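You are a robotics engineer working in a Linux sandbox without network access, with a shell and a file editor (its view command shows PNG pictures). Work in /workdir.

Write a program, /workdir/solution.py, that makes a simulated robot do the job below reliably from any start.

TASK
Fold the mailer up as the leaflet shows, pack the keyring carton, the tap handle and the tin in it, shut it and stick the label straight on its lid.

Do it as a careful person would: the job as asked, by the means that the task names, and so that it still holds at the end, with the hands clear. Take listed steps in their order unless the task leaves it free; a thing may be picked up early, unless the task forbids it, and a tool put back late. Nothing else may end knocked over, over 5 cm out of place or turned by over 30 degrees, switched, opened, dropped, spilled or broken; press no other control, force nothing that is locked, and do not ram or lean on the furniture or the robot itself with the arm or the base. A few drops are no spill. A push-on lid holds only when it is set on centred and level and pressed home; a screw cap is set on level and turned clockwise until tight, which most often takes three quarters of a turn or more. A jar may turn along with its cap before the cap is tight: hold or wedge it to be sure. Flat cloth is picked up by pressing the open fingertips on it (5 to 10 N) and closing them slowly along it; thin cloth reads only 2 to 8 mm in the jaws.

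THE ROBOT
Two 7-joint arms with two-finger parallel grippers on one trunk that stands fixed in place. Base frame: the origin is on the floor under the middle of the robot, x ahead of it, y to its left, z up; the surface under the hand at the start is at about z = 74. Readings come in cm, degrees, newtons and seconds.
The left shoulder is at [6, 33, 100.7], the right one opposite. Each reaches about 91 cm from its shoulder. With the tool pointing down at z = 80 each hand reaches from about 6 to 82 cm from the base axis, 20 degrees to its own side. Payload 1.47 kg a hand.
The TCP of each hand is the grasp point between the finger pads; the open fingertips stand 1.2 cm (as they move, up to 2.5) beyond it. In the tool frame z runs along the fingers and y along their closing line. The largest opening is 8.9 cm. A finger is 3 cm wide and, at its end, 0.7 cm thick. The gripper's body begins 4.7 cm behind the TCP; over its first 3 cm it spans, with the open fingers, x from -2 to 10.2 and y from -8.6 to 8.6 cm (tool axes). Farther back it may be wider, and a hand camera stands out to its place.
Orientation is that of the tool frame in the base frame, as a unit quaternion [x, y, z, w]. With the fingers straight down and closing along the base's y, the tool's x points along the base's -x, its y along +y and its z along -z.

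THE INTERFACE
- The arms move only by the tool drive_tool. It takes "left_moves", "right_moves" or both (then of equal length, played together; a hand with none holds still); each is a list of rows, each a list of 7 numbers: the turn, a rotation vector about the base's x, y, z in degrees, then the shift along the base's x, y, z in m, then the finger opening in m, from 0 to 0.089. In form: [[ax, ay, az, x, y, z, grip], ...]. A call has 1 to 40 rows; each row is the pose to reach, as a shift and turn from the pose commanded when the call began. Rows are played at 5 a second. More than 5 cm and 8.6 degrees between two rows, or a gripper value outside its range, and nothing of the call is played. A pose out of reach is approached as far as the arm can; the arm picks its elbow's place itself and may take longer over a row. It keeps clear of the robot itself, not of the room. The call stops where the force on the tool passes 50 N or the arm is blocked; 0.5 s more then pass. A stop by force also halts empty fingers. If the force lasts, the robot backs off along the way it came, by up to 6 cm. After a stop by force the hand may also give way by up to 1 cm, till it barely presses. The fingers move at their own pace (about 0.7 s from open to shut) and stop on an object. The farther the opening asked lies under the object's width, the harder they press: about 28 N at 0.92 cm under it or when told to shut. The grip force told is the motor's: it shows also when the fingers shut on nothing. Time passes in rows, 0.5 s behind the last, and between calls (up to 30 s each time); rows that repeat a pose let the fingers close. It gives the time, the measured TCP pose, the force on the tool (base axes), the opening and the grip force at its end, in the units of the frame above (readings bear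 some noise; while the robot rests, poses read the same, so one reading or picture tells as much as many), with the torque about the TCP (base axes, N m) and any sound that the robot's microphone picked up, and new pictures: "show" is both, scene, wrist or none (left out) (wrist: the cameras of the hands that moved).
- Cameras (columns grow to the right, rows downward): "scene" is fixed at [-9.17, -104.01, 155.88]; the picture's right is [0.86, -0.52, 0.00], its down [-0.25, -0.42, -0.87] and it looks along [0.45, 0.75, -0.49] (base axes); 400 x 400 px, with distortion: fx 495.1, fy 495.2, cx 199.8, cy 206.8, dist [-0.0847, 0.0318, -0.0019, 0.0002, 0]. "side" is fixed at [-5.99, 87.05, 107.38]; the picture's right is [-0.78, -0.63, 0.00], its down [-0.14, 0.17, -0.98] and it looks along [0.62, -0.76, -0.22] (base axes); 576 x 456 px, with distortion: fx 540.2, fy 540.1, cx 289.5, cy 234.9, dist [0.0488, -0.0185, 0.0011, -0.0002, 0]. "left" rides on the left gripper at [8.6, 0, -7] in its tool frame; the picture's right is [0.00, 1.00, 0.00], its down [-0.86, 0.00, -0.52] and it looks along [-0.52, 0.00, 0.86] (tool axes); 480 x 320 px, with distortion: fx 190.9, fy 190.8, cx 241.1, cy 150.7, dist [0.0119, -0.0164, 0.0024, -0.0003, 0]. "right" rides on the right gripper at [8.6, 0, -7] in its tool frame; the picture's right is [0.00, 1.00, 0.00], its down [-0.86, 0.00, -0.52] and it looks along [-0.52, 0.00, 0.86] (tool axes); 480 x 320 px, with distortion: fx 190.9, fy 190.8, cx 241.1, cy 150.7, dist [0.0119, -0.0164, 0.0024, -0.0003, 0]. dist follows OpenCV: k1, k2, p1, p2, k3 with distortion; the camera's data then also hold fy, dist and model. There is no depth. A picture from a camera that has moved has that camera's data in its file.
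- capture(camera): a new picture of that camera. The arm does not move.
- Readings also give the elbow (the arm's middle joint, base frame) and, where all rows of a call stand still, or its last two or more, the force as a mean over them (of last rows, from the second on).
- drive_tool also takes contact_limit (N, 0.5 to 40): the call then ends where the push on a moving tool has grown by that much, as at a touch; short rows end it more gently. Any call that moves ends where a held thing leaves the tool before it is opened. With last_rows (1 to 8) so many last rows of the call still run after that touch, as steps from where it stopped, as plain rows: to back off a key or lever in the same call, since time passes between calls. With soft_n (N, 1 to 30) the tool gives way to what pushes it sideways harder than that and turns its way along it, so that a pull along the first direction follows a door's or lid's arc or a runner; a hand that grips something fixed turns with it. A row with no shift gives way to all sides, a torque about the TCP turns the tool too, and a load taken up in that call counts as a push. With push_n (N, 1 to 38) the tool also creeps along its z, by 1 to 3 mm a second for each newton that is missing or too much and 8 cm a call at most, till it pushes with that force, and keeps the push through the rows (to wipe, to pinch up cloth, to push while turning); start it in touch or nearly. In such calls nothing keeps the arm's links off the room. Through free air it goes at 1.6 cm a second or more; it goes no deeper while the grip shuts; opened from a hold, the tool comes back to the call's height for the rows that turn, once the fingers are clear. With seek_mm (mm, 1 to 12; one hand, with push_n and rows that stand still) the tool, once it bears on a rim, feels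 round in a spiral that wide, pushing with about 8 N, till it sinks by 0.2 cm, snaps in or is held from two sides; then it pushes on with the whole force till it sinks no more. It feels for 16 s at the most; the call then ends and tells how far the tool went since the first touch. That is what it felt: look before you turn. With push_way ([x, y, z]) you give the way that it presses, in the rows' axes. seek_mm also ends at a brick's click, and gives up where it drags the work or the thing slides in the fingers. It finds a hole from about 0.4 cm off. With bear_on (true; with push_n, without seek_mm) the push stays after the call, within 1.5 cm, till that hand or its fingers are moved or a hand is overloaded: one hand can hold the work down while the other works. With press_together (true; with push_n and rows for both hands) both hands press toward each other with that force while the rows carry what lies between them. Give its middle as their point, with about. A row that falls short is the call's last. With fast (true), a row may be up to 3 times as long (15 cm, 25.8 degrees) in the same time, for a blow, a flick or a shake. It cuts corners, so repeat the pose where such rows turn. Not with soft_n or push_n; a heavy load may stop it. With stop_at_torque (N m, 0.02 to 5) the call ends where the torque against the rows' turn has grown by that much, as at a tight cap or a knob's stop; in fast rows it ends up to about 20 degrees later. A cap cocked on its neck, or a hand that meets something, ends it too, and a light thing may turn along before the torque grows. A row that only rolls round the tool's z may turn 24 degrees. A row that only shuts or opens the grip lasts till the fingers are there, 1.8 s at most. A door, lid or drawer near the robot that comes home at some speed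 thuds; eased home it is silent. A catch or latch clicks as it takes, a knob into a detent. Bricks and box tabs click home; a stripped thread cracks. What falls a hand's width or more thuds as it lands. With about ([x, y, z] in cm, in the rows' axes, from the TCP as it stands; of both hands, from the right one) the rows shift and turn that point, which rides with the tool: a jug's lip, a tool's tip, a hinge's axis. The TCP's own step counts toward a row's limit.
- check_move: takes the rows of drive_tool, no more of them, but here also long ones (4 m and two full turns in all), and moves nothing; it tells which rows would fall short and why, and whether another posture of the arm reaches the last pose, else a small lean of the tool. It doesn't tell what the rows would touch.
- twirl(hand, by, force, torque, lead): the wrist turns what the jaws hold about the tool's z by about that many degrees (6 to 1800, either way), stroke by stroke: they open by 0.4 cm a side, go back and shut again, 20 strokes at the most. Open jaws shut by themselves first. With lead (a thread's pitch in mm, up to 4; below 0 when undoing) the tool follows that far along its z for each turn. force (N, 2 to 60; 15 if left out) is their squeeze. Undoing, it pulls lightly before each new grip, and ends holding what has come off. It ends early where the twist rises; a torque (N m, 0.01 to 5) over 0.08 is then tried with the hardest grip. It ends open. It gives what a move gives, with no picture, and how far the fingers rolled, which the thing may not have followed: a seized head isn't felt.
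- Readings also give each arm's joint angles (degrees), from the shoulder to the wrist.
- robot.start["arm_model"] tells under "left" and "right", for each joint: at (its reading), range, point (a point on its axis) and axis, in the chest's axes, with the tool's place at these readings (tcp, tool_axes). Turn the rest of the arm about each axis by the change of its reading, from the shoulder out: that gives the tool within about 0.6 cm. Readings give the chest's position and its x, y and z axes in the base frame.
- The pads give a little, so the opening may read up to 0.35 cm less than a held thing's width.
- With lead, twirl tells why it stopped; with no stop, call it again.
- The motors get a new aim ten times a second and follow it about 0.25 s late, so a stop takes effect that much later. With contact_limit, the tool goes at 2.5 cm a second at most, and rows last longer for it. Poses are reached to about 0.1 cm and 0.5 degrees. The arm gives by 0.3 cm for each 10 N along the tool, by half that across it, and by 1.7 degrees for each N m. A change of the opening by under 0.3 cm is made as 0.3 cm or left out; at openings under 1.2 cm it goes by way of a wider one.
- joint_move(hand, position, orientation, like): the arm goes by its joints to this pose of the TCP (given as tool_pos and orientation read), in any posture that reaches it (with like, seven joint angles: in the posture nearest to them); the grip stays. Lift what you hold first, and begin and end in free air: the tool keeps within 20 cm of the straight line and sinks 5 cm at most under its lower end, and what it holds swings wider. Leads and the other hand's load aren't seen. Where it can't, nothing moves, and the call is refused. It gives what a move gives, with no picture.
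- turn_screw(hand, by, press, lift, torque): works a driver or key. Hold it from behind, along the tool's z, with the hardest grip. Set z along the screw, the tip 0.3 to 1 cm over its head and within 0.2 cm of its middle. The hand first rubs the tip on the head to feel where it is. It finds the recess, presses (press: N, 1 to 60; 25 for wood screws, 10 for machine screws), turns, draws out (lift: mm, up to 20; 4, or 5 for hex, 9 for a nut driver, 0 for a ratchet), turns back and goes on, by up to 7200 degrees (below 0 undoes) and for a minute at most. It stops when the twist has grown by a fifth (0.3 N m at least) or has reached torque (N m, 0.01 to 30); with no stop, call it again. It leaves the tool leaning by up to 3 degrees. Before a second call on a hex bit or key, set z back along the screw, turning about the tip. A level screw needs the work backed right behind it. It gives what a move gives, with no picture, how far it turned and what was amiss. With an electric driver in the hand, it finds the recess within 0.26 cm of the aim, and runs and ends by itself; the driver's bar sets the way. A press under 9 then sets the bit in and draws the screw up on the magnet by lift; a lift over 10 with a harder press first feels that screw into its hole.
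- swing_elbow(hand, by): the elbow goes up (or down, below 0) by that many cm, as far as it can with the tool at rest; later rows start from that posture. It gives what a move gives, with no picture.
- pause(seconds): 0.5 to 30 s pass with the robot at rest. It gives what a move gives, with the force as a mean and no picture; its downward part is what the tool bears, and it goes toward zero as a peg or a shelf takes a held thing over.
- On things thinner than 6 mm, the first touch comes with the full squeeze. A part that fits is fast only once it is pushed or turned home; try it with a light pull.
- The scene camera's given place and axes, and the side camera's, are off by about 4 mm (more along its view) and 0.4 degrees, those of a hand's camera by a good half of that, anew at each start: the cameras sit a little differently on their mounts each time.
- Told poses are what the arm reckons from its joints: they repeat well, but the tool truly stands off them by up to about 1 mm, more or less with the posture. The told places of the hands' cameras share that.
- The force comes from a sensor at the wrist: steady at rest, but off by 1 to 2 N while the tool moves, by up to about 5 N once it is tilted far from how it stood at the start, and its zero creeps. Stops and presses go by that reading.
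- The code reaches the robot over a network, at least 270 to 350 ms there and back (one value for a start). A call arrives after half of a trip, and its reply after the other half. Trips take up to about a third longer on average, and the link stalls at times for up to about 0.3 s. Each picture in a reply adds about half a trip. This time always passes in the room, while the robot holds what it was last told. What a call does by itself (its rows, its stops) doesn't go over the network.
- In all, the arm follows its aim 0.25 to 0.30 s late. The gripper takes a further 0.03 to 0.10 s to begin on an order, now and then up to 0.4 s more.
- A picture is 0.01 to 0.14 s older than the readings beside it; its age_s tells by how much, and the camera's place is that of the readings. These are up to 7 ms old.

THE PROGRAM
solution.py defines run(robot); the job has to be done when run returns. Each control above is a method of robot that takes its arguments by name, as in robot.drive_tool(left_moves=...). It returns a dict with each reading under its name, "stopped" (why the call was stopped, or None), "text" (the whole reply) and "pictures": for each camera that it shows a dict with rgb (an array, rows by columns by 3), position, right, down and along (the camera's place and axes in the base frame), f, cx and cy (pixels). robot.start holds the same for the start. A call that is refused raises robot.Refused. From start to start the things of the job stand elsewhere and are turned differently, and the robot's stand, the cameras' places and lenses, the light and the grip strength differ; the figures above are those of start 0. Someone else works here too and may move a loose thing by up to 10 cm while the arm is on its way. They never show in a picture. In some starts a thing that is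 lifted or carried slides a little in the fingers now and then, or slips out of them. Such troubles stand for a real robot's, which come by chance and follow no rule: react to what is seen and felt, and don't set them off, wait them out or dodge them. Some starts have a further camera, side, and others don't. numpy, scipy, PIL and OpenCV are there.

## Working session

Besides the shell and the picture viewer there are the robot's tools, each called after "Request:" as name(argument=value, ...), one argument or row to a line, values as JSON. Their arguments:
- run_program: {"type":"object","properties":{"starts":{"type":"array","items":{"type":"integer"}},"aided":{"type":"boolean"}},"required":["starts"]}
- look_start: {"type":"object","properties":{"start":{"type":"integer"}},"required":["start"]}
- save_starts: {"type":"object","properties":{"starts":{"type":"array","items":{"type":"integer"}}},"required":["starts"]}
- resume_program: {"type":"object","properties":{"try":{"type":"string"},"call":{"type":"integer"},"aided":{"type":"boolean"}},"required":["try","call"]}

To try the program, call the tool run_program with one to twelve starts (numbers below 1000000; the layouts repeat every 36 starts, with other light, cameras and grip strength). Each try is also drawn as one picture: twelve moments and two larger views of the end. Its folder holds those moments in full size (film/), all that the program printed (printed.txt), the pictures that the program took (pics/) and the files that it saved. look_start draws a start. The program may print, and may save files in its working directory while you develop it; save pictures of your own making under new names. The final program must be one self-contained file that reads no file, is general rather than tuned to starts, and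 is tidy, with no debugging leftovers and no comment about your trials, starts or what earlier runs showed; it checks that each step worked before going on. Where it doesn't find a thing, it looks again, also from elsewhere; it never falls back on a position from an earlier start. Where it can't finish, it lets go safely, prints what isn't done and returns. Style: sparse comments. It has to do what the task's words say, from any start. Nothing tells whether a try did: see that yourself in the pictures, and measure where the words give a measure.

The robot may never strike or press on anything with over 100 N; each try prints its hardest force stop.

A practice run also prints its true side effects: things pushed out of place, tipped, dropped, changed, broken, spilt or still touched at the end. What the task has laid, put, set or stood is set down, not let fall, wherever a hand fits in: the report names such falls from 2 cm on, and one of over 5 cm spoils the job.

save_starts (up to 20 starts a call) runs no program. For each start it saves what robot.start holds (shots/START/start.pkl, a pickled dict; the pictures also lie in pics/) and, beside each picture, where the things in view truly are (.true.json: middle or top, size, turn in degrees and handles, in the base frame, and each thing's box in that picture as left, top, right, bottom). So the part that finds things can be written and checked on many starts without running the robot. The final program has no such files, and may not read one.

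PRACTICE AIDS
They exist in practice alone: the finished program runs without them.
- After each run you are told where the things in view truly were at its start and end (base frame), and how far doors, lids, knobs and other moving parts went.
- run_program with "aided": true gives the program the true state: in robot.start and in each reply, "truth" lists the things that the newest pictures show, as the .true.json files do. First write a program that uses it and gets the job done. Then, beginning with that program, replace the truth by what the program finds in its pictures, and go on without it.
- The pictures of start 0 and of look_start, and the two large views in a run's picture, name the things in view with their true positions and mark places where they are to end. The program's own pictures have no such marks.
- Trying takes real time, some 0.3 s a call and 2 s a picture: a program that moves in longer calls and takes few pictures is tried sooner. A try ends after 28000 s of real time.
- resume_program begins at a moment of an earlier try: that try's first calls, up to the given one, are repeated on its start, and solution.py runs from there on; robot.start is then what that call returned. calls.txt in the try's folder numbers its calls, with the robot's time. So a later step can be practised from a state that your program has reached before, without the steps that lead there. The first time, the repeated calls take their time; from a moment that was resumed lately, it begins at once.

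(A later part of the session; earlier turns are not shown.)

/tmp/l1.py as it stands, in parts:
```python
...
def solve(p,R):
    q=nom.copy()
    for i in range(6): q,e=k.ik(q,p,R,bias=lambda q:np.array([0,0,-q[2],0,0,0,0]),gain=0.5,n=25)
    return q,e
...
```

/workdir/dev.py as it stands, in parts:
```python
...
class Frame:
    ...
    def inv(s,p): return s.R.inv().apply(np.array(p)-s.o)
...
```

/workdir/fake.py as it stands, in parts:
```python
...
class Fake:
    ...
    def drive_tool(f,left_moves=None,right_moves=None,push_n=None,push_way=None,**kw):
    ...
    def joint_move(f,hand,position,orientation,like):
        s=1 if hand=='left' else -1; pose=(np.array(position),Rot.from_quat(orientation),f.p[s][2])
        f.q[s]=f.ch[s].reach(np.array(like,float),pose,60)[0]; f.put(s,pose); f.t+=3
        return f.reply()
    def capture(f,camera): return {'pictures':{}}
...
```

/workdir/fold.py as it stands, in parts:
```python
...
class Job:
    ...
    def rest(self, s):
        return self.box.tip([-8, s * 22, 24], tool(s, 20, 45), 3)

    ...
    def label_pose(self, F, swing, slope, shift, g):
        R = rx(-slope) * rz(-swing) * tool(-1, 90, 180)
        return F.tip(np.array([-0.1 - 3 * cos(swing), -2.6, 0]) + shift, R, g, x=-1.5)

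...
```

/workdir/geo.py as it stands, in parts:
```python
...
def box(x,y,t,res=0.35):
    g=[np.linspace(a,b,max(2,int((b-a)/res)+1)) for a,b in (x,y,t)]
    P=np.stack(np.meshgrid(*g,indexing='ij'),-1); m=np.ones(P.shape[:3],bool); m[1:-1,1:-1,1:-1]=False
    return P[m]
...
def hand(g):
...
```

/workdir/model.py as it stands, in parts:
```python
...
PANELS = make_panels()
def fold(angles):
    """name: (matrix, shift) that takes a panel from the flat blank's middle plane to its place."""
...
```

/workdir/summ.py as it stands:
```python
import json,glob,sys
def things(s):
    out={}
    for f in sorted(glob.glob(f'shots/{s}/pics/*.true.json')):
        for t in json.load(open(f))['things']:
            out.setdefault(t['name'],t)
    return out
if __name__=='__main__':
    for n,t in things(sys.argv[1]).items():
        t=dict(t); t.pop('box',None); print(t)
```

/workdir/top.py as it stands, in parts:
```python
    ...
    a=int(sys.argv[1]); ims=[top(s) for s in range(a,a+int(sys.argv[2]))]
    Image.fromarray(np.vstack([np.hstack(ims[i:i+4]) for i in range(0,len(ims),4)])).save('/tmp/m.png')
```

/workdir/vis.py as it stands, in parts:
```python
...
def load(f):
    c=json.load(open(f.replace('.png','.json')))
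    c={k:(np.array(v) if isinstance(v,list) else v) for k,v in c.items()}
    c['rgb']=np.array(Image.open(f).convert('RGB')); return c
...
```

```bash
cd /workdir && mkdir -p old && cp core.py fold.py model.py geo.py arm.py old/ && mkdir -p src && cat > src/a_core.py <<'E'
"""Folds a cardboard mailer, packs three things in it, shuts it and labels it.

Lengths are in cm and angles in degrees. The mailer's frame has its origin under the middle of the base,
u toward the lid, v to the left and h up. s is 1 for the left hand or side and -1 for the right.
"""
import copy
import re

import cv2
import numpy as np
from scipy.spatial.transform import Rotation as Rot

TABLE = 74.0
HAND = {1: 'left', -1: 'right'}
DOWN = Rot.from_quat([0, 1, 0, 0])
UP = np.array([0, 0, 1.0])
CARD = 0.27
HALF_U, HALF_V, EAR_V, WALL = 5.15, 9.33, 9.0, 6.83
OUTER, TOP, INNER, LID, FLAP = 6.79, 0.7, 6.58, 9.94, 6.08


class Trouble(Exception):
    """A move went wrong; the step may be tried again."""


class Unfinished(Exception):
    """The job can't go on."""


def rx(d): return Rot.from_euler('x', d, degrees=True)
def ry(d): return Rot.from_euler('y', d, degrees=True)
def rz(d): return Rot.from_euler('z', d, degrees=True)
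def cos(d): return np.cos(np.radians(d))
def sin(d): return np.sin(np.radians(d))
def ray(d): return np.array([cos(d), sin(d)])
def bearing(d): return np.degrees(np.arctan2(d[1], d[0]))
def norm(d): return np.linalg.norm(d, axis=-1)
def wrap(d, period=360): return (d + period / 2) % period - period / 2
def ramp(x, x0, x1, y0, y1): return float(np.interp(x, [x0, x1], [y0, y1]))


def tool(s, lean=0, roll=0, pitch=0):
    """Hand s leans to its own side and (pitch) to the robot; roll 0 has the camera in front, 90 inward."""
    return ry(-pitch) * rx(-s * lean) * rz(s * roll) * DOWN


def tip_length(grip):
    return float(np.interp(grip, [0, 3, 6, 7.5, 8.9], [2.45, 2.47, 2.08, 1.72, 1.2]))


class Frame:
    def __init__(self, origin, yaw, z=TABLE):
        self.o = np.array([origin[0], origin[1], z], float)
        self.yaw = yaw
        self.R = rz(yaw)

    def at(self, p): return self.o + self.R.apply(p)
    def local(self, p): return self.R.inv().apply(np.asarray(p, float) - self.o)

    def tip(self, p, R, grip=0, x=0, y=0):
        """The pose that puts the point (x, y) of the fingertips' plane at p."""
        R = self.R * R
        return self.at(p) - R.apply([x, y, tip_length(grip)]), R, grip


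def between(a, b, step=4.0, turn=8.4, count=None):
    """Poses from a (left out) to b."""
    spin = (b[1] * a[1].inv()).as_rotvec()
    count = count or max(1, int(np.ceil(max(norm(b[0] - a[0]) / step, np.degrees(norm(spin)) / turn) - 1e-6)))
    return [(a[0] + (b[0] - a[0]) * t, Rot.from_rotvec(spin * t) * a[1], a[2] + (b[2] - a[2]) * t)
            for t in np.arange(1, count + 1) / count]


def rolling(a, b):
    """The two straight ways from pose a to pose b: rolling the short way round, and the long way."""
    def split(R):
        z = R.apply(UP)
        axis = np.cross(-UP, z)
        tilt = axis / max(norm(axis), 1e-9) * np.arccos(np.clip(-z[2], -1, 1))
        return tilt, bearing(Rot.from_rotvec(-tilt).apply(R.apply([-1, 0, 0])))
    (tilt0, roll0), (tilt1, roll1) = split(a[1]), split(b[1])
    short, ways = wrap(roll1 - roll0), []
    for turn in (short, short - np.copysign(360, short)):
        count = int(max(norm(b[0] - a[0]) / 4.5, np.hypot(turn, np.degrees(norm(tilt1 - tilt0))) / 8)) + 1
        ways.append([(a[0] + (b[0] - a[0]) * t, Rot.from_rotvec(tilt0 + (tilt1 - tilt0) * t) * rz(roll0 + turn * t) * DOWN,
                      a[2] + (b[2] - a[2]) * t) for t in np.arange(1, count + 1) / count])
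    return ways


class Chain:
    """An arm's kinematics, for many postures at once. Like the robot, it follows the tool with the least joint motion."""

    def __init__(self, s, model, chest):
        self.s, self.at, self.limits = s, np.array(model['at']), np.array(model['range'])
        self.points, self.axes = np.array(model['point']) + chest, np.array(model['axis'])
        self.tcp, self.turn = np.array(model['tcp']) + chest, np.array(model['tool_axes']).T
        self.skew = [np.cross(np.eye(3), a / norm(a)) for a in self.axes]
        self.seeds = np.random.default_rng(0).uniform([-90, -50, -90, 60, -130, 20, -180], [90, 60, 90, 140, 130, 120, 180], (160, 7))

    def place(self, q):
        M, t, points, axes = np.tile(np.eye(3), (len(q), 1, 1)), np.zeros((len(q), 3)), [], []
        for p, a, K, by in zip(self.points, self.axes, self.skew, np.radians(q - self.at).T[..., None, None]):
            points.append(M @ p + t)
            axes.append(M @ a)
            M = M @ (np.eye(3) + np.sin(by) * K + (1 - np.cos(by)) * (K @ K))
            t = points[-1] - M @ p
        return M @ self.tcp + t, M @ self.turn, np.stack(points, 1), np.stack(axes, 1)

    def reach(self, q, pose, steps=6):
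        goal = pose[1].as_matrix()
        for step in range(steps + 1):
            p, M, points, axes = self.place(q)
            error = np.c_[(pose[0] - p) / 25, Rot.from_matrix(goal @ M.transpose(0, 2, 1)).as_rotvec()]
            there = norm(error) < 4e-3
            if there.all() or step == steps:
                return q, there, points
            J = np.concatenate([np.cross(axes, p[:, None] - points) / 25, axes], 2)
            change = (J @ np.linalg.solve(J.transpose(0, 2, 1) @ J + 1e-4 * np.eye(6), error[..., None]))[..., 0]
            q = q + np.degrees(change * np.minimum(1, 0.4 / (np.abs(change).max(1, keepdims=True) + 1e-9)))

    def postures(self, pose):
        q, there, _ = self.reach(self.seeds, pose, 25)
        return wrap(q[there])

    def follow(self, q, way):
        """How much room each posture keeps along the way, in degrees: to the stops, to singular places and to the table."""
        room = np.full(len(q), 90.0)
        for pose in way:
            alive = room > -60
            if not alive.any():
                break
            before = q[alive]
            now, there, points = self.reach(before, pose)
            elbow, wrist = points[:, 3], points[:, 5]
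            room[alive] = np.min([
                room[alive], (now - self.limits[:, 0]).min(1), (self.limits[:, 1] - now).min(1), np.where(there, 90, -90),
                now[:, 3] - 30, np.abs(now[:, 5]) - 5, 35 - np.abs(now - before).max(1),
                2 * (elbow[:, 2] - TABLE - 18), 2 * (self.s * elbow[:, 1] - 12), 4 * (wrist[:, 2] - TABLE - 9)], 0)
            q = q.copy()
            q[alive] = now
        return room
E
cat > kin1.py <<'E'
import sys,pickle,time
sys.path.insert(0,'src')
import a_core as N
from core import *
import core, fold
st=pickle.load(open('shots/0/start.pkl','rb'))
CH={s:N.Chain(s,st['arm_model'][HAND[s]],st['chest position']) for s in HAND}
class Reh(core.Arms):
    def __init__(A,cmd): A.cmd=dict(cmd); A.way={1:[],-1:[]}; A.f=np.array([0,0,4.])
    def pose(A,s): return A.cmd[s][:2]
    def force(A,s): return A.f
    def opening(A,s): return A.cmd[s][2]
    def travel(A,s,goal): A.go({s:[goal]})
    def go(A,ways,push_n=None,push_way=None,**k):
        for s,w in ways.items():
            for p in w:
                if push_n: p=(p[0]+np.array(push_way)*0.8,)+p[1:]
                A.way[s]+=N.between(A.cmd[s],p,5,9) if A.way[s] else [p]; A.cmd[s]=p
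class J0(fold.Job):
    def __init__(J,box): J.arms=Reh({s:box.tip([-7,s*17,21],tool(s,30,90)) for s in HAND}); J.box=box
    def note(J,*a): pass
def path(name,s,B):
    J=J0(B)
    if name.startswith('hold'): J.arms.f=np.array([0,0,25.])
    getattr(J,name)(s); return J.arms.way[s]
def best(name,s,B):
    w=path(name,s,B); h=B.tip([-7,s*17,21],tool(s,30,90))
    start=(h[0],w[0][1],0); q=CH[s].postures(start)
    if not len(q): return -99
    return CH[s].follow(q,[start]+N.between(start,w[0])+w).max()
ST=['hold_base','hold_side','lift_front','lift_back','back_wall','back_ear','square_back','front_wall','grip_front','front_ear','raise_side','close_side','pinch_wall','wing','flap','backstop','shut']
if __name__=='__main__':
    s=1; print('left hand;',' '.join(''.join(w[:2] for w in n.split('_')).rjust(4) for n in ST))
    for x in (40,46,52):
        for y,psi in ((0,0),(0,-20),(0,20),(10,0),(10,-20),(10,20),(-10,0),(-10,-20),(-10,20)):
            B=Frame((x,y),psi); r=[best(n,s,B) for n in ST]
            print(f'{x} {y:3d} {psi:3d}',' '.join(('.' if v>=10 else f'{v:.0f}').rjust(4) for v in r),flush=True)
E
time python3 kin1.py
```

```text
left hand; hoba hosi lifr liba bawa baea sqba frwa grfr frea rasi clsi piwa   wi   fl   ba   sh
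40   0   0    .    .    .    .    .    1    .    .    .    .    .    .    .    9    .    .    .
40   0 -20    .    .    .    .    .    4    .    .    .    .    .    .    .    .    .    .    .
40   0  20    .    .    .    .    .    3    .    .    9    8   10    .    .    3    5    .    .
40  10   0    .    .    .    .    .   -0    .    .    .    .    .    .    .    1    .    .    .
40  10 -20    .    .    .    .    .    7    .    .    .    .    .    .    .    .    .    .    .
40  10  20    .    .    .    .    .   -3    .    .    .    3   -3    .    .   -3    4    .    .
40 -10   0    .    .    .    .    .    2    .    .    .    .    .    .    .    .    .    .    .
40 -10 -20    .    .    .  -60    .    2    .    .    .    .    .    .    .   10    .    .    .
40 -10  20    .    .    .    .    .    4    .    .    .    .    .    .    .    8    8    .    .
46   0   0    .    .    .    .    .   -3    .    .    .    .    .    .    .    .    .    .    .
46   0 -20    .    .    .  -61    .    6    .    .    .    .    .    .    .    .    .  -61    .
46   0  20    .    .    .    .    .    1    .    .    .    .    .    .    .    7    .    .    .
46  10   0    .    .    .    .    .    4    .    .    .    .    .    .    .    .    .    .    .
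46  10 -20    .    .    .    .    .    .    .    .    .    .    .    .    .    .    .  -72    .
46  10  20    .    .    .    .    .   -1    .    .    .    .    .    .    .    3    .    .    .
46 -10   0    .    .    .  -61    .   -3    .    .    .    .    .    .    .    .    .    .    .
46 -10 -20    .    .    .  -90    .    3    .    .    .    .    .    .    .    .    .  -83    .
46 -10  20    .    .    .    .    .   -3    .    .    .    .    .    .    .    .    .    .    .
52   0   0    .    .    .  -62    .   -1    .    .    .    .    .    .    .    .    .    .    .
52   0 -20    .    .    .  -90  -90    0  -90    .    .    .    .    .    .    .    .  -66    .
52   0  20    .    .    .    .    .   -4    .    .    .    .    .    .    .    .    .    .    .
52  10   0    .    .    .  -64    .   -1    .    .    .    .    .    .    .    .    .    .    .
52  10 -20    .    .    .  -90  -90  -80  -88    .    .    .    .    .    .  -81    .  -61    .
52  10  20    .    .    .    .    .   -3    .    .    .    .    .    .    .    .    .    .    .
52 -10   0    .    .    .  -90    .    0    .    .    .    .    .    .    .    .    .    .    .
52 -10 -20    .    .    .  -90  -90  -21  -90    .    .    .    .    .    .   10    .  -66    .
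52 -10  20    .    .    .  -90    .   -3    .    .    .    .    .    .    .    .    .    .    .
real	1m19.539s
user	1m19.177s
sys	0m0.128s
```

```bash
cd /workdir && cat > kin2.py <<'E'
from kin1 import *
np.set_printoptions(precision=0,suppress=True,linewidth=150)
s=1
for name in ('lift_back','back_wall','square_back'):
  for x,y,psi in ((48,0,0),(48,8,0),(50,8,0),(52,12,0),(52,12,5),(52,12,10),(52,5,10),(50,0,8),(46,-6,0),(48,8,-8)):
    B=Frame((x,y),psi); print(name,x,y,psi,round(best(name,s,B)),round(np.linalg.norm(B.at([21.2,9.9,0])[:2]-[6,33]),1),end=' | ')
  print()
B=Frame((46,0),0)
for name in ('back_ear','wing'):
    w=path(name,s,B); q=CH[s].postures(w[0]); r=CH[s].follow(q,w); q=q[[r.argmax()]]
    for k,p in enumerate(w):
        q,ok,pts=CH[s].reach(q,p)
        if k%3==0: print(name,k,q[0],pts[0,3],pts[0,5])
E
python3 kin2.py
```

```text
lift_back 48 0 0 -7 67.3 | lift_back 48 8 0 13 65.0 | lift_back 50 8 0 8 66.9 | lift_back 52 12 0 -4 68.1 | lift_back 52 12 5 10 66.9 | lift_back 52 12 10 12 65.6 | lift_back 52 5 10 3 66.8 | lift_back 50 0 8 0 66.8 | lift_back 46 -6 0 -61 67.8 | lift_back 48 8 -8 13 66.9 | 
back_wall 48 0 0 20 67.3 | back_wall 48 8 0 19 65.0 | back_wall 50 8 0 19 66.9 | back_wall 52 12 0 22 68.1 | back_wall 52 12 5 19 66.9 | back_wall 52 12 10 19 65.6 | back_wall 52 5 10 19 66.8 | back_wall 50 0 8 21 66.8 | back_wall 46 -6 0 18 67.8 | back_wall 48 8 -8 24 66.9 | 
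square_back 48 0 0 23 67.3 | square_back 48 8 0 18 65.0 | square_back 50 8 0 17 66.9 | square_back 52 12 0 14 68.1 | square_back 52 12 5 18 66.9 | square_back 52 12 10 20 65.6 | square_back 52 5 10 25 66.8 | square_back 50 0 8 25 66.8 | square_back 46 -6 0 27 67.8 | square_back 48 8 -8 16 66.9 | 
back_ear 0 [-69.  73.  78. 113. -26.  55. -83.] [ 21.  58. 108.] [ 51.  42. 100.]
back_ear 3 [-59.  81.  71. 112. -29.  43. -84.] [ 25.  56. 104.] [51. 36. 91.]
back_ear 6 [-71.  73.  65. 139. -35.  15. -71.] [ 20.  58. 107.] [39. 35. 90.]
back_ear 9 [-59.  59.  54. 152. -31. -23. -57.] [ 23.  54. 113.] [31. 30. 88.]
back_ear 12 [-30.  49.  53. 158.   7. -57. -48.] [ 29.  41. 118.] [25. 21. 90.]
back_ear 15 [-11.  51.  56. 150.  33. -68. -42.] [ 31.  33. 117.] [24. 12. 90.]
back_ear 18 [ -3.  53.  58. 144.  45. -74. -39.] [ 31.  30. 116.] [22.  7. 91.]
back_ear 21 [-41.  28.  93. 161.  52. -46. -49.] [ 20.  38. 127.] [ 21.  14. 101.]
back_ear 24 [-95.  35. 122. 165.  49. -10. -83.] [  9.  48. 126.] [ 25.  24. 106.]
wing 0 [-72.  91.  99. 112. -46.  73. -61.] [ 20.  59. 101.] [ 51.  44. 106.]
wing 3 [-70.  93.  91. 122. -54.  61. -56.] [21. 59. 99.] [ 48.  37. 101.]
wing 6 [-82.  85.  85. 143. -73.  37. -23.] [ 15.  61. 103.] [39. 35. 99.]
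wing 9 [ -81.   72.   85.  150. -111.   27.   34.] [ 16.  60. 109.] [35. 32. 99.]
wing 12 [ -69.   75.   91.  153. -127.   50.   70.] [ 21.  58. 109.] [ 33.  25. 102.]
wing 15 [ -60.   74.   93.  151. -128.   62.   82.] [ 25.  55. 109.] [ 32.  21. 103.]
wing 18 [ -86.   75.   99.  160. -111.   40.   48.] [ 13.  61. 109.] [ 30.  30. 104.]
wing 21 [-103.   82.   99.  159.  -68.   39.  -15.] [  4.  62. 106.] [ 30.  38. 105.]
```

```bash
cd /workdir && cat > kin3.py <<'E'
from kin1 import *
import geo, cv2
from model import PANELS
from PIL import Image
B=Frame((0,0),0); res=0.25
def px(P): return np.c_[(45-P[:,1])/res,(35-P[:,0])/res].astype(int)
tiles=[]
tot={8.6:np.zeros((280,360),np.uint8),2.3:np.zeros((280,360),np.uint8)}
for n in ST:
    w=path(n,-1,B); im=np.zeros((280,360,3),np.uint8)
    for p in PANELS.values(): cv2.polylines(im,[px(np.array(p[3]))],True,(0,120,0))
    for h,col in ((8.6,(90,90,255)),(2.3,(255,80,80))):
        for p,R,g in w:
            W=R.apply(np.concatenate(list(geo.hand(g).values())))+p; W=W[W[:,2]<74+h]
            q=px(W); q=q[(q[:,0]>=0)&(q[:,0]<360)&(q[:,1]>=0)&(q[:,1]<280)]; im[q[:,1],q[:,0]]=col; tot[h][q[:,1],q[:,0]]=1
    for v in (-10,-20,-30,-40): cv2.line(im,(int((45-v)/res),0),(int((45-v)/res),280),(90,90,90))
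    for u in (-20,-10,0,10,20,30): cv2.line(im,(0,int((35-u)/res)),(360,int((35-u)/res)),(90,90,90))
    cv2.putText(im,n,(130,270),0,0.5,(255,255,0)); tiles.append(im[:,120:])
im=np.zeros((280,360,3),np.uint8); im[tot[8.6]>0]=(90,90,255); im[tot[2.3]>0]=(255,80,80)
for p in PANELS.values(): cv2.polylines(im,[px(np.array(p[3]))],True,(0,220,0))
tiles.append(im[:,120:])
Image.fromarray(np.vstack([np.hstack(tiles[i:i+6]) for i in (0,6,12)])).save('/tmp/m.png')
E
python3 kin3.py
```

```text
(no output)
```

View /tmp/m.png

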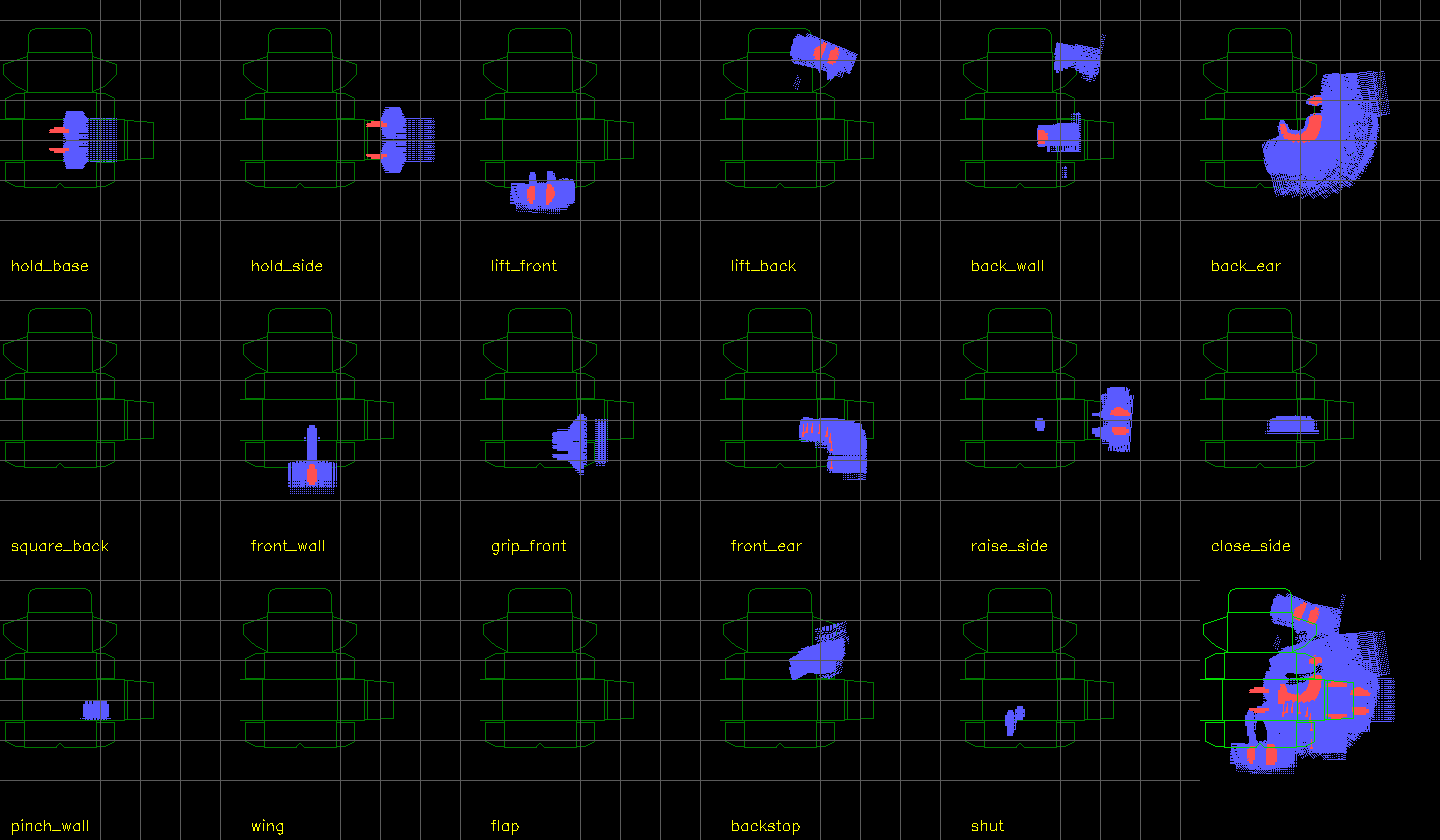

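```bash
cd /workdir && sed -i 's/now\[:, 3\] - 30, np.abs(now\[:, 5\]) - 5, 35/now[:, 3] - 30, 35/' src/a_core.py
cat > kin4.py <<'E'
from kin1 import *
from summ import things
XE=[26,31,26,41,31,31,41,41,31,46,26,26,26,41,36,26,31,36,26,41,36,41,36,36,36,26,36,36,41,31,36,31,31,36,36,41]
def lp(F,swing,slope,v=0,h=0,u=0): return fold.Job.label_pose(None,F,swing,slope,[u,v,h],0)
def dense(w): return [w[0]]+[p for a,b in zip(w,w[1:]) for p in N.between(a,b,5,9)]
if __name__=='__main__':
  for st in range(36):
    t=things(st)['label']; F=Frame(t['centre'],t['yaw']+90 if abs(wrap(t['yaw']+90))<90 else t['yaw']-90,81.55)
    x=max(44,XE[st]+8); out=[]
    for sw in (0,15,30,45,60,75):
        take=dense([lp(F,sw,40,-10,14,-5),lp(F,sw,14,-6,1.5,-6*sin(sw)),lp(F,sw,14),lp(F,sw,45,2.5,7),lp(F,sw,45,0,12,-3)])
        q=CH[-1].postures(take[0]); r0=CH[-1].follow(q,take) if len(q) else np.array([-99]); o=f'{r0.max():.0f}'
        if r0.max()>5:
            q=q[r0>5]
            for psi in (-10,10):
                B=Frame((x,6),psi); G=Frame(B.at([0.2,-1.9,0]),psi,81)
                o+=f"/{CH[-1].follow(q,take+dense([take[-1],lp(G,sw,45,1.5,10),lp(G,sw,33,0,1),lp(G,sw,33,-6,2,-2)])).max():.0f}"
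        out.append(o)
    print(st,np.round(F.o[:2]).astype(int),round(F.yaw),*[o.rjust(9) for o in out],flush=True)
E
time python3 kin4.py
```

```text
0 [ 54 -35] 29       -90  22/12/18  27/10/19   28/0/15  29/-11/2 28/-32/-18
1 [ 62 -32] -26  23/19/23  21/13/20   20/9/18  19/-6/11         3         2
2 [ 50 -28] 20  25/19/23  27/13/21  27/11/19   25/0/15  23/-15/2 22/-60/-47
3 [ 74 -16] 27       -99       -99  17/15/15   28/6/18 28/-19/11 29/-60/-36
4 [ 54 -37] 12  24/17/22  26/13/21  27/11/19   27/0/15  26/-10/2 24/-53/-43
5 [ 60 -18] -12  23/18/23  21/12/19   20/8/18  18/-14/9         1         4
6 [ 71 -34] 1       -90  27/17/20  27/16/20   26/6/18 26/-28/-10 21/-60/-36
7 [ 49 -46] 30       -99       -90  23/13/20   26/5/17   28/-9/9 29/-24/-9
8 [ 63 -30] -35  21/19/21  18/12/17   15/7/14    5/-7/5         3  15/11/15
9 [ 61 -32] 14        -2  26/18/22  26/18/21  27/14/21  26/-7/14 26/-57/-31
10 [ 51 -27] 25  25/19/23  26/13/21  27/10/19   27/0/15  25/-18/2 22/-33/-18
11 [ 51 -25] -32  17/17/17   10/6/10        -4        -8        -7        -9
12 [ 45 -36] -14  24/19/22  22/13/17   17/7/11    9/-2/8         3        -5
13 [ 66 -48] -4       -90  25/17/20  27/16/20   26/6/19  26/-11/9 27/-60/-37
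14 [ 56 -44] 0  23/18/22  26/13/21  26/11/19  27/-0/15  25/-14/2 25/-60/-47
15 [ 41 -34] 32  26/19/24  27/13/22   27/9/19   27/2/12  25/-8/-0 18/-32/-18
16 [ 41 -26] -16  19/17/19  12/10/11         0       -12       -30      -172
17 [ 46 -25] 32  25/19/23  27/13/21  27/10/19   25/1/13  23/-10/2 15/-33/-18
18 [ 57 -16] -16  20/19/20  19/13/17   16/8/16         0        -6     9/9/9
19 [ 55 -44] 32       -99       -99       -90   25/4/19 28/-10/12 29/-24/-9
20 [ 66 -18] 28       -99  12/12/12  27/11/19  27/-3/15  27/-24/2 28/-64/-44
21 [ 48 -35] 19  25/20/24  27/17/22  27/14/20   27/6/16   25/-9/8 19/-25/-9
22 [ 53 -43] 7  23/18/22  26/12/21  27/10/19   27/2/13  27/-13/2 24/-32/-25
23 [ 65 -24] 12  16/16/16  26/12/20  26/11/19  26/-3/15 26/-37/-17 24/-60/-47
24 [ 60 -35] -36  21/19/21  19/12/17   17/8/15         2        -4   10/9/10
25 [ 43 -44] 31       -90  22/12/19   25/9/19   27/2/11   27/-9/1 28/-31/-18
26 [ 60 -16] 13  25/19/23  25/12/20  25/11/19  23/-3/15 23/-40/-17 10/-69/-47
27 [ 61 -24] 7  26/19/24  26/12/20  25/11/19  24/-2/15 23/-34/-17 14/-60/-47
28 [ 66 -33] -28  23/20/23  22/17/20   21/9/19  18/-4/15         0     6/6/6
29 [ 54 -44] 31       -99       -99     8/8/8  26/-1/15   28/-9/2 29/-31/-18
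30 [ 67 -35] -7  26/19/23  26/12/20  25/11/19  24/-2/15 24/-24/-17 8/-60/-48
31 [ 46 -47] 25       -90  19/12/18  25/10/19   27/2/12   28/-9/1 28/-31/-18
32 [ 54 -33] 3  25/19/24  26/13/21  25/11/19   23/2/15  21/-19/2 19/-62/-47
33 [ 50 -34] -14  24/19/22  22/12/21   19/8/17  13/-1/10 8/-33/-18        -3
34 [ 65 -20] -35  18/14/18  19/17/19 13/-12/13         0    8/8/-4     9/9/9
35 [ 72 -47] 39       -99       -99       -99       -99       -99        -4
real	0m53.598s
user	0m53.628s
sys	0m0.082s
```

```bash
cd /workdir
grep -h "CUT\|STOPPED\|short" runs/*/printed.txt | cut -c1-260 | sort | uniq | awk 'length>20' | shuf -n 8 --random-source=core.py; python3 - <<'E'
import pickle,numpy as np
np.set_printoptions(precision=0,suppress=True,linewidth=170)
D=[pickle.load(open(f'/workdir/shots/{s}/start.pkl','rb')) for s in range(36)]
for k in ('left_tool_pos','right_tool_pos','left_joint angles','right_joint angles','left_orientation','chest position'):
    a=np.array([d[k] for d in D]); print(k,a.min(0),a.max(0))
print(sum('side' in d['pictures'] for d in D)); print(np.array([d['pictures']['scene']['position'] for d in D]).T)
E
cat runs/033_start0/printed.txt | tail -32; cat runs/023_start0/printed.txt | head -20
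```

```text
STOPPED stopped in row 6 (left hand): the force on the tool changed by as much as was asked; the commanded pose now lies on the row's line, as far along as the tool got
CUT None ['right hand out of reach, approached as far as the arm can: row 1 (row 1: joint 2, 4 at its end (1 is at the shoulder); short by 1.2 cm and 7.0 degrees)']
CUT stopped in row 3 (left hand): the held thing left the tool; the commanded pose is now the measured one []
STOPPED stopped in row 5 (left hand): the force on the tool changed by as much as was asked; the commanded pose now lies on the row's line, as far along as the tool got
CUT stopped in row 5 (right hand): the force on the tool passed its limit at 50 N (the readings are from after the stop); the commanded pose is now the measured one []
  off right 3.48 0.5 [62.2, 9.3, 8.4, 152.5, -92.2, 42.6, -27.0] ["right hand out of reach, approached as far as the arm can: row 3 (row 3: the arm would meet the robot's body; short by 1.5 cm and 0.0 degrees)"]
CUT None ["right hand out of reach, approached as far as the arm can: row 12 (row 12: the arm would meet the robot's body; short by 1.6 cm and 8.0 degrees)"]
STOPPED stopped in row 3 (right hand): the force on the tool passed its limit at 56 N (the readings are from after the stop); the commanded pose is now the measured one
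left_tool_pos [37. 14. 98.] [ 56.  63. 109.]
right_tool_pos [ 37. -31.  98.] [ 54.   0. 109.]
left_joint angles [ -87.  -54.  -89.  104.  -36.   64. -166.] [106.   9.  66. 130.  25.  98. 164.]
right_joint angles [   3.  -38.  -86.   87.  -30.   66. -155.] [ 102.   20.   29.  127.    1.   90. -138.]
left_orientation [-0.  1. -0. -0.] [0. 1. 0. 0.]
chest position [ -0.  -0. 101.] [  0.   0. 101.]
36
[[  -9.    3.   -9.    4.   40.    9.   47.   13.   23.    8.   73.   -4.   98.   35.   -0.   28.   21.   33.   13.   41.   34.   45.   80.   97.   23.    3.   -6.
   -15.   34.  104.   34.   11.   -2.   76.    7.   47.]
 [-104.  110.   93.   75.   87.   73.   65.  198.  119.  -66.   73.   78.  -31.  -71. -102.   85.  123.  -68.  112.   76.   89.   72.  -51.   50.  -70.   93.  108.
    96.   93.  -36. -112.  106.   69.  -51.  142.   72.]
 [ 156.  153.  176.  144.  155.  148.  163.  202.  155.  193.  160.  144.  167.  161.  162.  152.  163.  144.  179.  153.  157.  166.  173.  169.  140.  173.  161.
   169.  178.  169.  157.  157.  150.  172.  204.  151.]]
195 straddle L0,0,0 R-1,-4,15 FW=89 LBE=90 LFE=92 LIW=8 LOW=86 LWT=79 L=6 RBE=91 @42.8,-0.7,-10,t0
199 down L0,0,2 R-1,-2,14 BW=88 LIW=43 LOW=90 LWT=99 
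202 pinched 1.56 L-0,-3,2 R0,0,12 LFE=90 LIW=110 LWT=68 @42.8,-0.6,-10,t0
205 side free L0,0,-1 R-0,-0,13 LIW=101 LWT=78 @42.8,-0.5,-10,t0
  >> heard: click
209 pressed L-12,4,25 R1,1,12 LIW=85 LWT=94 @42.8,-0.6,-10,t0
219 clear L0,0,-0 R0,0,-0  @42.7,-0.6,-10,t0
225 grip 0.32 L-2,2,14 R0,-0,0  @42.8,-0.4,-10,t0
230 ear 100 L-2,2,13 R-1,-2,-0 RFE=99 @43.0,-0.4,-9,t0
233 ear 160 L-0,0,12 R2,0,0 RFE=172 @42.9,-0.5,-10,t0
236 ear free L-1,2,12 R0,0,0  
245 edge 0.02 0.12 L0,-0,11 R-1,-3,5  
246 unloaded L-0,0,12 R-0,-3,0  
248 nudged L-1,3,12 R-1,-4,0 RIW=2 RWT=2 @43.0,-0.3,-10,t0
249 handed L-1,4,12 R-1,-4,0  @43.0,-0.3,-9,t0
252 side 16/36 L-0,2,11 R-1,-2,1 RIW=14 RWT=14 
255 deeper L0,2,11 R0,-3,2 ROW=20 RWT=23 @42.9,-0.4,-10,t0
257 side 52/42 L-1,9,13 R-0,-15,1 FW=91 RIW=12 ROW=48 RWT=28 @43.1,-0.1,-9,t2
261 outer 90 L0,-1,8 R-0,-2,1 RWT=32 @42.8,-0.5,-10,t0
264 roll 92 L-0,-0,10 R0,-0,2 RFE=95 ROW=90 RWT=81 
266 straddle L-0,0,10 R-0,0,1 RIW=10 ROW=84 
270 down L0,0,9 R0,-1,1 RIW=45 ROW=90 RWT=99 
273 pinched 0.97 L-1,-0,10 R-0,-2,5 RIW=110 RWT=70 @42.8,-0.6,-10,t0
276 side free L-0,-1,10 R0,-0,0 RIW=103 RWT=76 
  >> heard: click
280 pressed L0,-2,8 R-6,-6,28 RIW=85 RWT=94 @42.8,-0.5,-10,t0
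290 clear L-0,0,-0 R-0,0,0 RBE=89 
7 held L-5,4,25 R0,0,0  @42.0,-0.5,-10,t0
0
12 edge -0.01 0.09 L-4,3,24 R-8,1,5  @42.0,-0.5,-10,t0
13 unloaded L-3,3,24 R-8,2,4  @42.0,-0.5,-10,t0
15 nudged L-3,3,24 R-4,2,2 FW=6 @42.1,-0.5,-10,t0
16 handed L-2,2,23 R-4,1,2 FW=2 @42.1,-0.5,-10,t0
18 FW 20 L-0,1,22 R-7,2,-2 FW=13 @42.3,-0.6,-9,t0
19 FW 35 L1,1,21 R-9,1,-0 FW=27 @42.4,-0.6,-9,t0
20 FW 50 L1,0,21 R-11,1,4 FW=42 @42.6,-0.6,-9,t0
22 FW 65 L1,0,21 R-5,1,3 FW=62 @42.6,-0.6,-9,t0
24 FW A L2,0,21 R0,0,0 FW=29 @42.6,-0.6,-9,t0
32 edge -0.10 0.08 L1,0,21 R4,-2,2 FW=29 @42.6,-0.6,-9,t0
34 unloaded L1,1,21 R5,-2,0 FW=29 @42.6,-0.6,-9,t0
36 nudged L1,0,20 R3,-3,2 FW=29 RLW=7 @42.6,-0.6,-9,t0
37 handed L0,1,21 R5,-2,0 FW=29 @42.6,-0.6,-9,t0
39 BW 15 L0,1,21 R7,-3,0 BW=9 FW=29 L=7 @42.5,-0.6,-10,t0
41 BW 30 L-0,1,22 R6,-2,2 BW=20 FW=29 L=13 RLW=2 @42.5,-0.6,-10,t0
43 BW 45 L-0,2,21 R5,-4,3 BW=34 FW=29 L=15 RLW=5 @42.5,-0.6,-10,t0
45 BW 60 L-1,2,22 R2,-1,1 BW=52 FW=29 L=13 RLW=6 @42.5,-0.6,-10,t0
47 BW 75 L-1,2,22 R2,-0,1 BW=67 FW=29 L=12 RLW=6 @42.5,-0.6,-10,t0
```

```bash
cd /workdir && cat > src/b_arms.py <<'E'
from a_core import *


class Arms:
    def __init__(self, robot):
        self.robot, self.last, self.loaded = robot, robot.start, False
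        self.chains = {s: Chain(s, robot.start['arm_model'][HAND[s]], robot.start['chest position']) for s in HAND}
        self.cmd = {s: (*self.pose(s), min(8.9, self.opening(s))) for s in HAND}
        self.heard = ''

    def pose(self, s): return np.array(self.last[HAND[s] + '_tool_pos'], float), Rot.from_quat(self.last[HAND[s] + '_orientation'])
    def force(self, s): return np.array(self.last[HAND[s] + '_ft_force'], float)
    def opening(self, s): return float(self.last[HAND[s] + '_opening'])
    def joints(self, s): return np.array([self.last[HAND[s] + '_joint angles']], float)
    def sync(self, s): self.cmd[s] = (*self.pose(s), self.cmd[s][2])

    def shifted(self, s, d, grip=None):
        p, R, g = self.cmd[s]
        return p + d, R, g if grip is None else grip

    def rows(self, way, s, step, turn):
        return [row for a, b in zip([self.cmd[s], *way], way) for row in between(a, b, step, turn)]

    def go(self, s, way, step=4.5, turn=8.4, dwell=0, **options):
        """Drives hand s through [(position, rotation, opening), ...]; False where it ended at the touch asked for."""
        rows = self.rows(way, s, step, turn) + [way[-1]] * dwell
        while rows:
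            part, (p0, R0, _), other = rows[:40], self.cmd[s], self.cmd[-s]
            moves = [[*np.degrees((R * R0.inv()).as_rotvec()).tolist(), *((p - p0) / 100).tolist(),
                      float(np.clip(g / 100, 0, 0.089))] for p, R, g in part]
            self.last = self.robot.drive_tool(**{HAND[s] + '_moves': moves}, **options)
            stopped, text = self.last['stopped'], self.last['text']
            self.heard += ' '.join(re.findall('heard: (.*)', text))
            cut = re.search(r'(?:stopped in|out of reach.*?) row (\d+)', stopped or text)
            done = min(int(cut.group(1)), len(part)) if cut else len(part)
            self.cmd[s], rows = part[done - 1], rows[done:]
            if stopped or cut or 'push_n' in options:
                self.sync(s)
            if stopped:
                self.sync(-s)
                if 'as much as was asked' in stopped:
                    return False
                if self.loaded or 'left the tool' not in stopped:
                    raise Trouble(stopped)
                if norm(other[0] - self.cmd[-s][0]) > 0.1:
                    self.go(-s, [other])
                rows = self.rows([part[done - 1], *rows], s, step, turn)
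            elif cut:
                if norm(self.cmd[s][0] - part[done - 1][0]) > 1 or (self.cmd[s][1] * part[done - 1][1].inv()).magnitude() > 0.1:
                    raise Trouble(f'the {HAND[s]} arm fell short')
                rows = self.rows(rows, s, step, turn)
        return True

    def room(self, s, way):
        chain = self.chains[s]
        return chain.follow(chain.postures(way[0]), way).max(initial=-90)

    def prepare(self, s, way, park):
        """Brings the hand to the way's first pose, in a posture from which the arm can follow the rest.

        The posture is changed, where that is needed, in the free air at park.
        """
        chain, now = self.chains[s], self.joints(s)
        leads = rolling(self.cmd[s], way[0])
        rooms = [chain.follow(now, lead + way)[0] for lead in leads]
        pick = int(rooms[0] < min(rooms[1], 10))
        if rooms[pick] < 10:
            there = (park, *way[0][1:])
            postures = chain.postures(there)
            room = chain.follow(postures, between(there, way[0]) + way)
            ranked = np.argsort(0.02 * np.abs(postures - now).sum(1) - np.minimum(room, 16))
            for k in [k for k in ranked if room[k] > rooms[pick] + 3][:4]:
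                try:
                    self.go(s, [(park, self.cmd[s][1], there[2])])
                except Trouble:
                    pass
                try:
                    self.last = self.robot.joint_move(hand=HAND[s], position=park.tolist(), orientation=there[1].as_quat().tolist(),
                                                      like=postures[k].tolist())
                except self.robot.Refused:
                    continue
                self.sync(s)
                break
            leads = rolling(self.cmd[s], way[0])
            pick = int(np.argmax([min(chain.follow(self.joints(s), lead + way)[0], 10) for lead in leads]))
        self.go(s, leads[pick])


class Rehearsal(Arms):
    """Stands in for the arms and only notes the poses asked of them."""

    def __init__(self, arms):
        self.cmd, self.loaded, self.heard, self.way = dict(arms.cmd), False, '', []

    def pose(self, s): return self.cmd[s][:2]
    def force(self, s): return np.full(3, np.nan)
    def opening(self, s): return np.nan

    def go(self, s, way, **_):
        if not self.way:
            self.cmd[s] = way[0]
        self.way += self.rows(way, s, 4.5, 8.4)
        self.cmd[s] = way[-1]
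        return True
E
cat > solution.py <<'E'
import sys; sys.path.insert(0,'/workdir/src')
from b_arms import *
import pickle
def run(robot):
    A=Arms(robot); out=[]
    def snap(c):
        r=robot.capture(camera=c); out.append(dict(name=c,pic=r['pictures'][c],truth=r.get('truth'),q={s:A.joints(s) for s in HAND},pose={s:(A.pose(s)[0],A.pose(s)[1].as_quat(),A.opening(s)) for s in HAND}))
    for s in (1,-1) if A.cmd[1][0][1]<-A.cmd[-1][0][1] else (-1,1):
        P=(np.array([52,s*24,112.]),tool(s,0,90),0); P2=(np.array([52,s*26,112.]),tool(s,38,90),0)
        A.prepare(s,[P]+between(P,P2),np.array([45,s*30,112.]))
    snap('left'); snap('right'); snap('scene')
    for s in HAND:
        A.go(s,[(np.array([52,s*26,112.]),tool(s,38,90),0)]); snap(HAND[s])
    pickle.dump(out,open('survey.pkl','wb'))
    print(A.last['clock'],A.joints(1),A.joints(-1),list(robot.start['pictures']))
E
```

```text
(no output)
```

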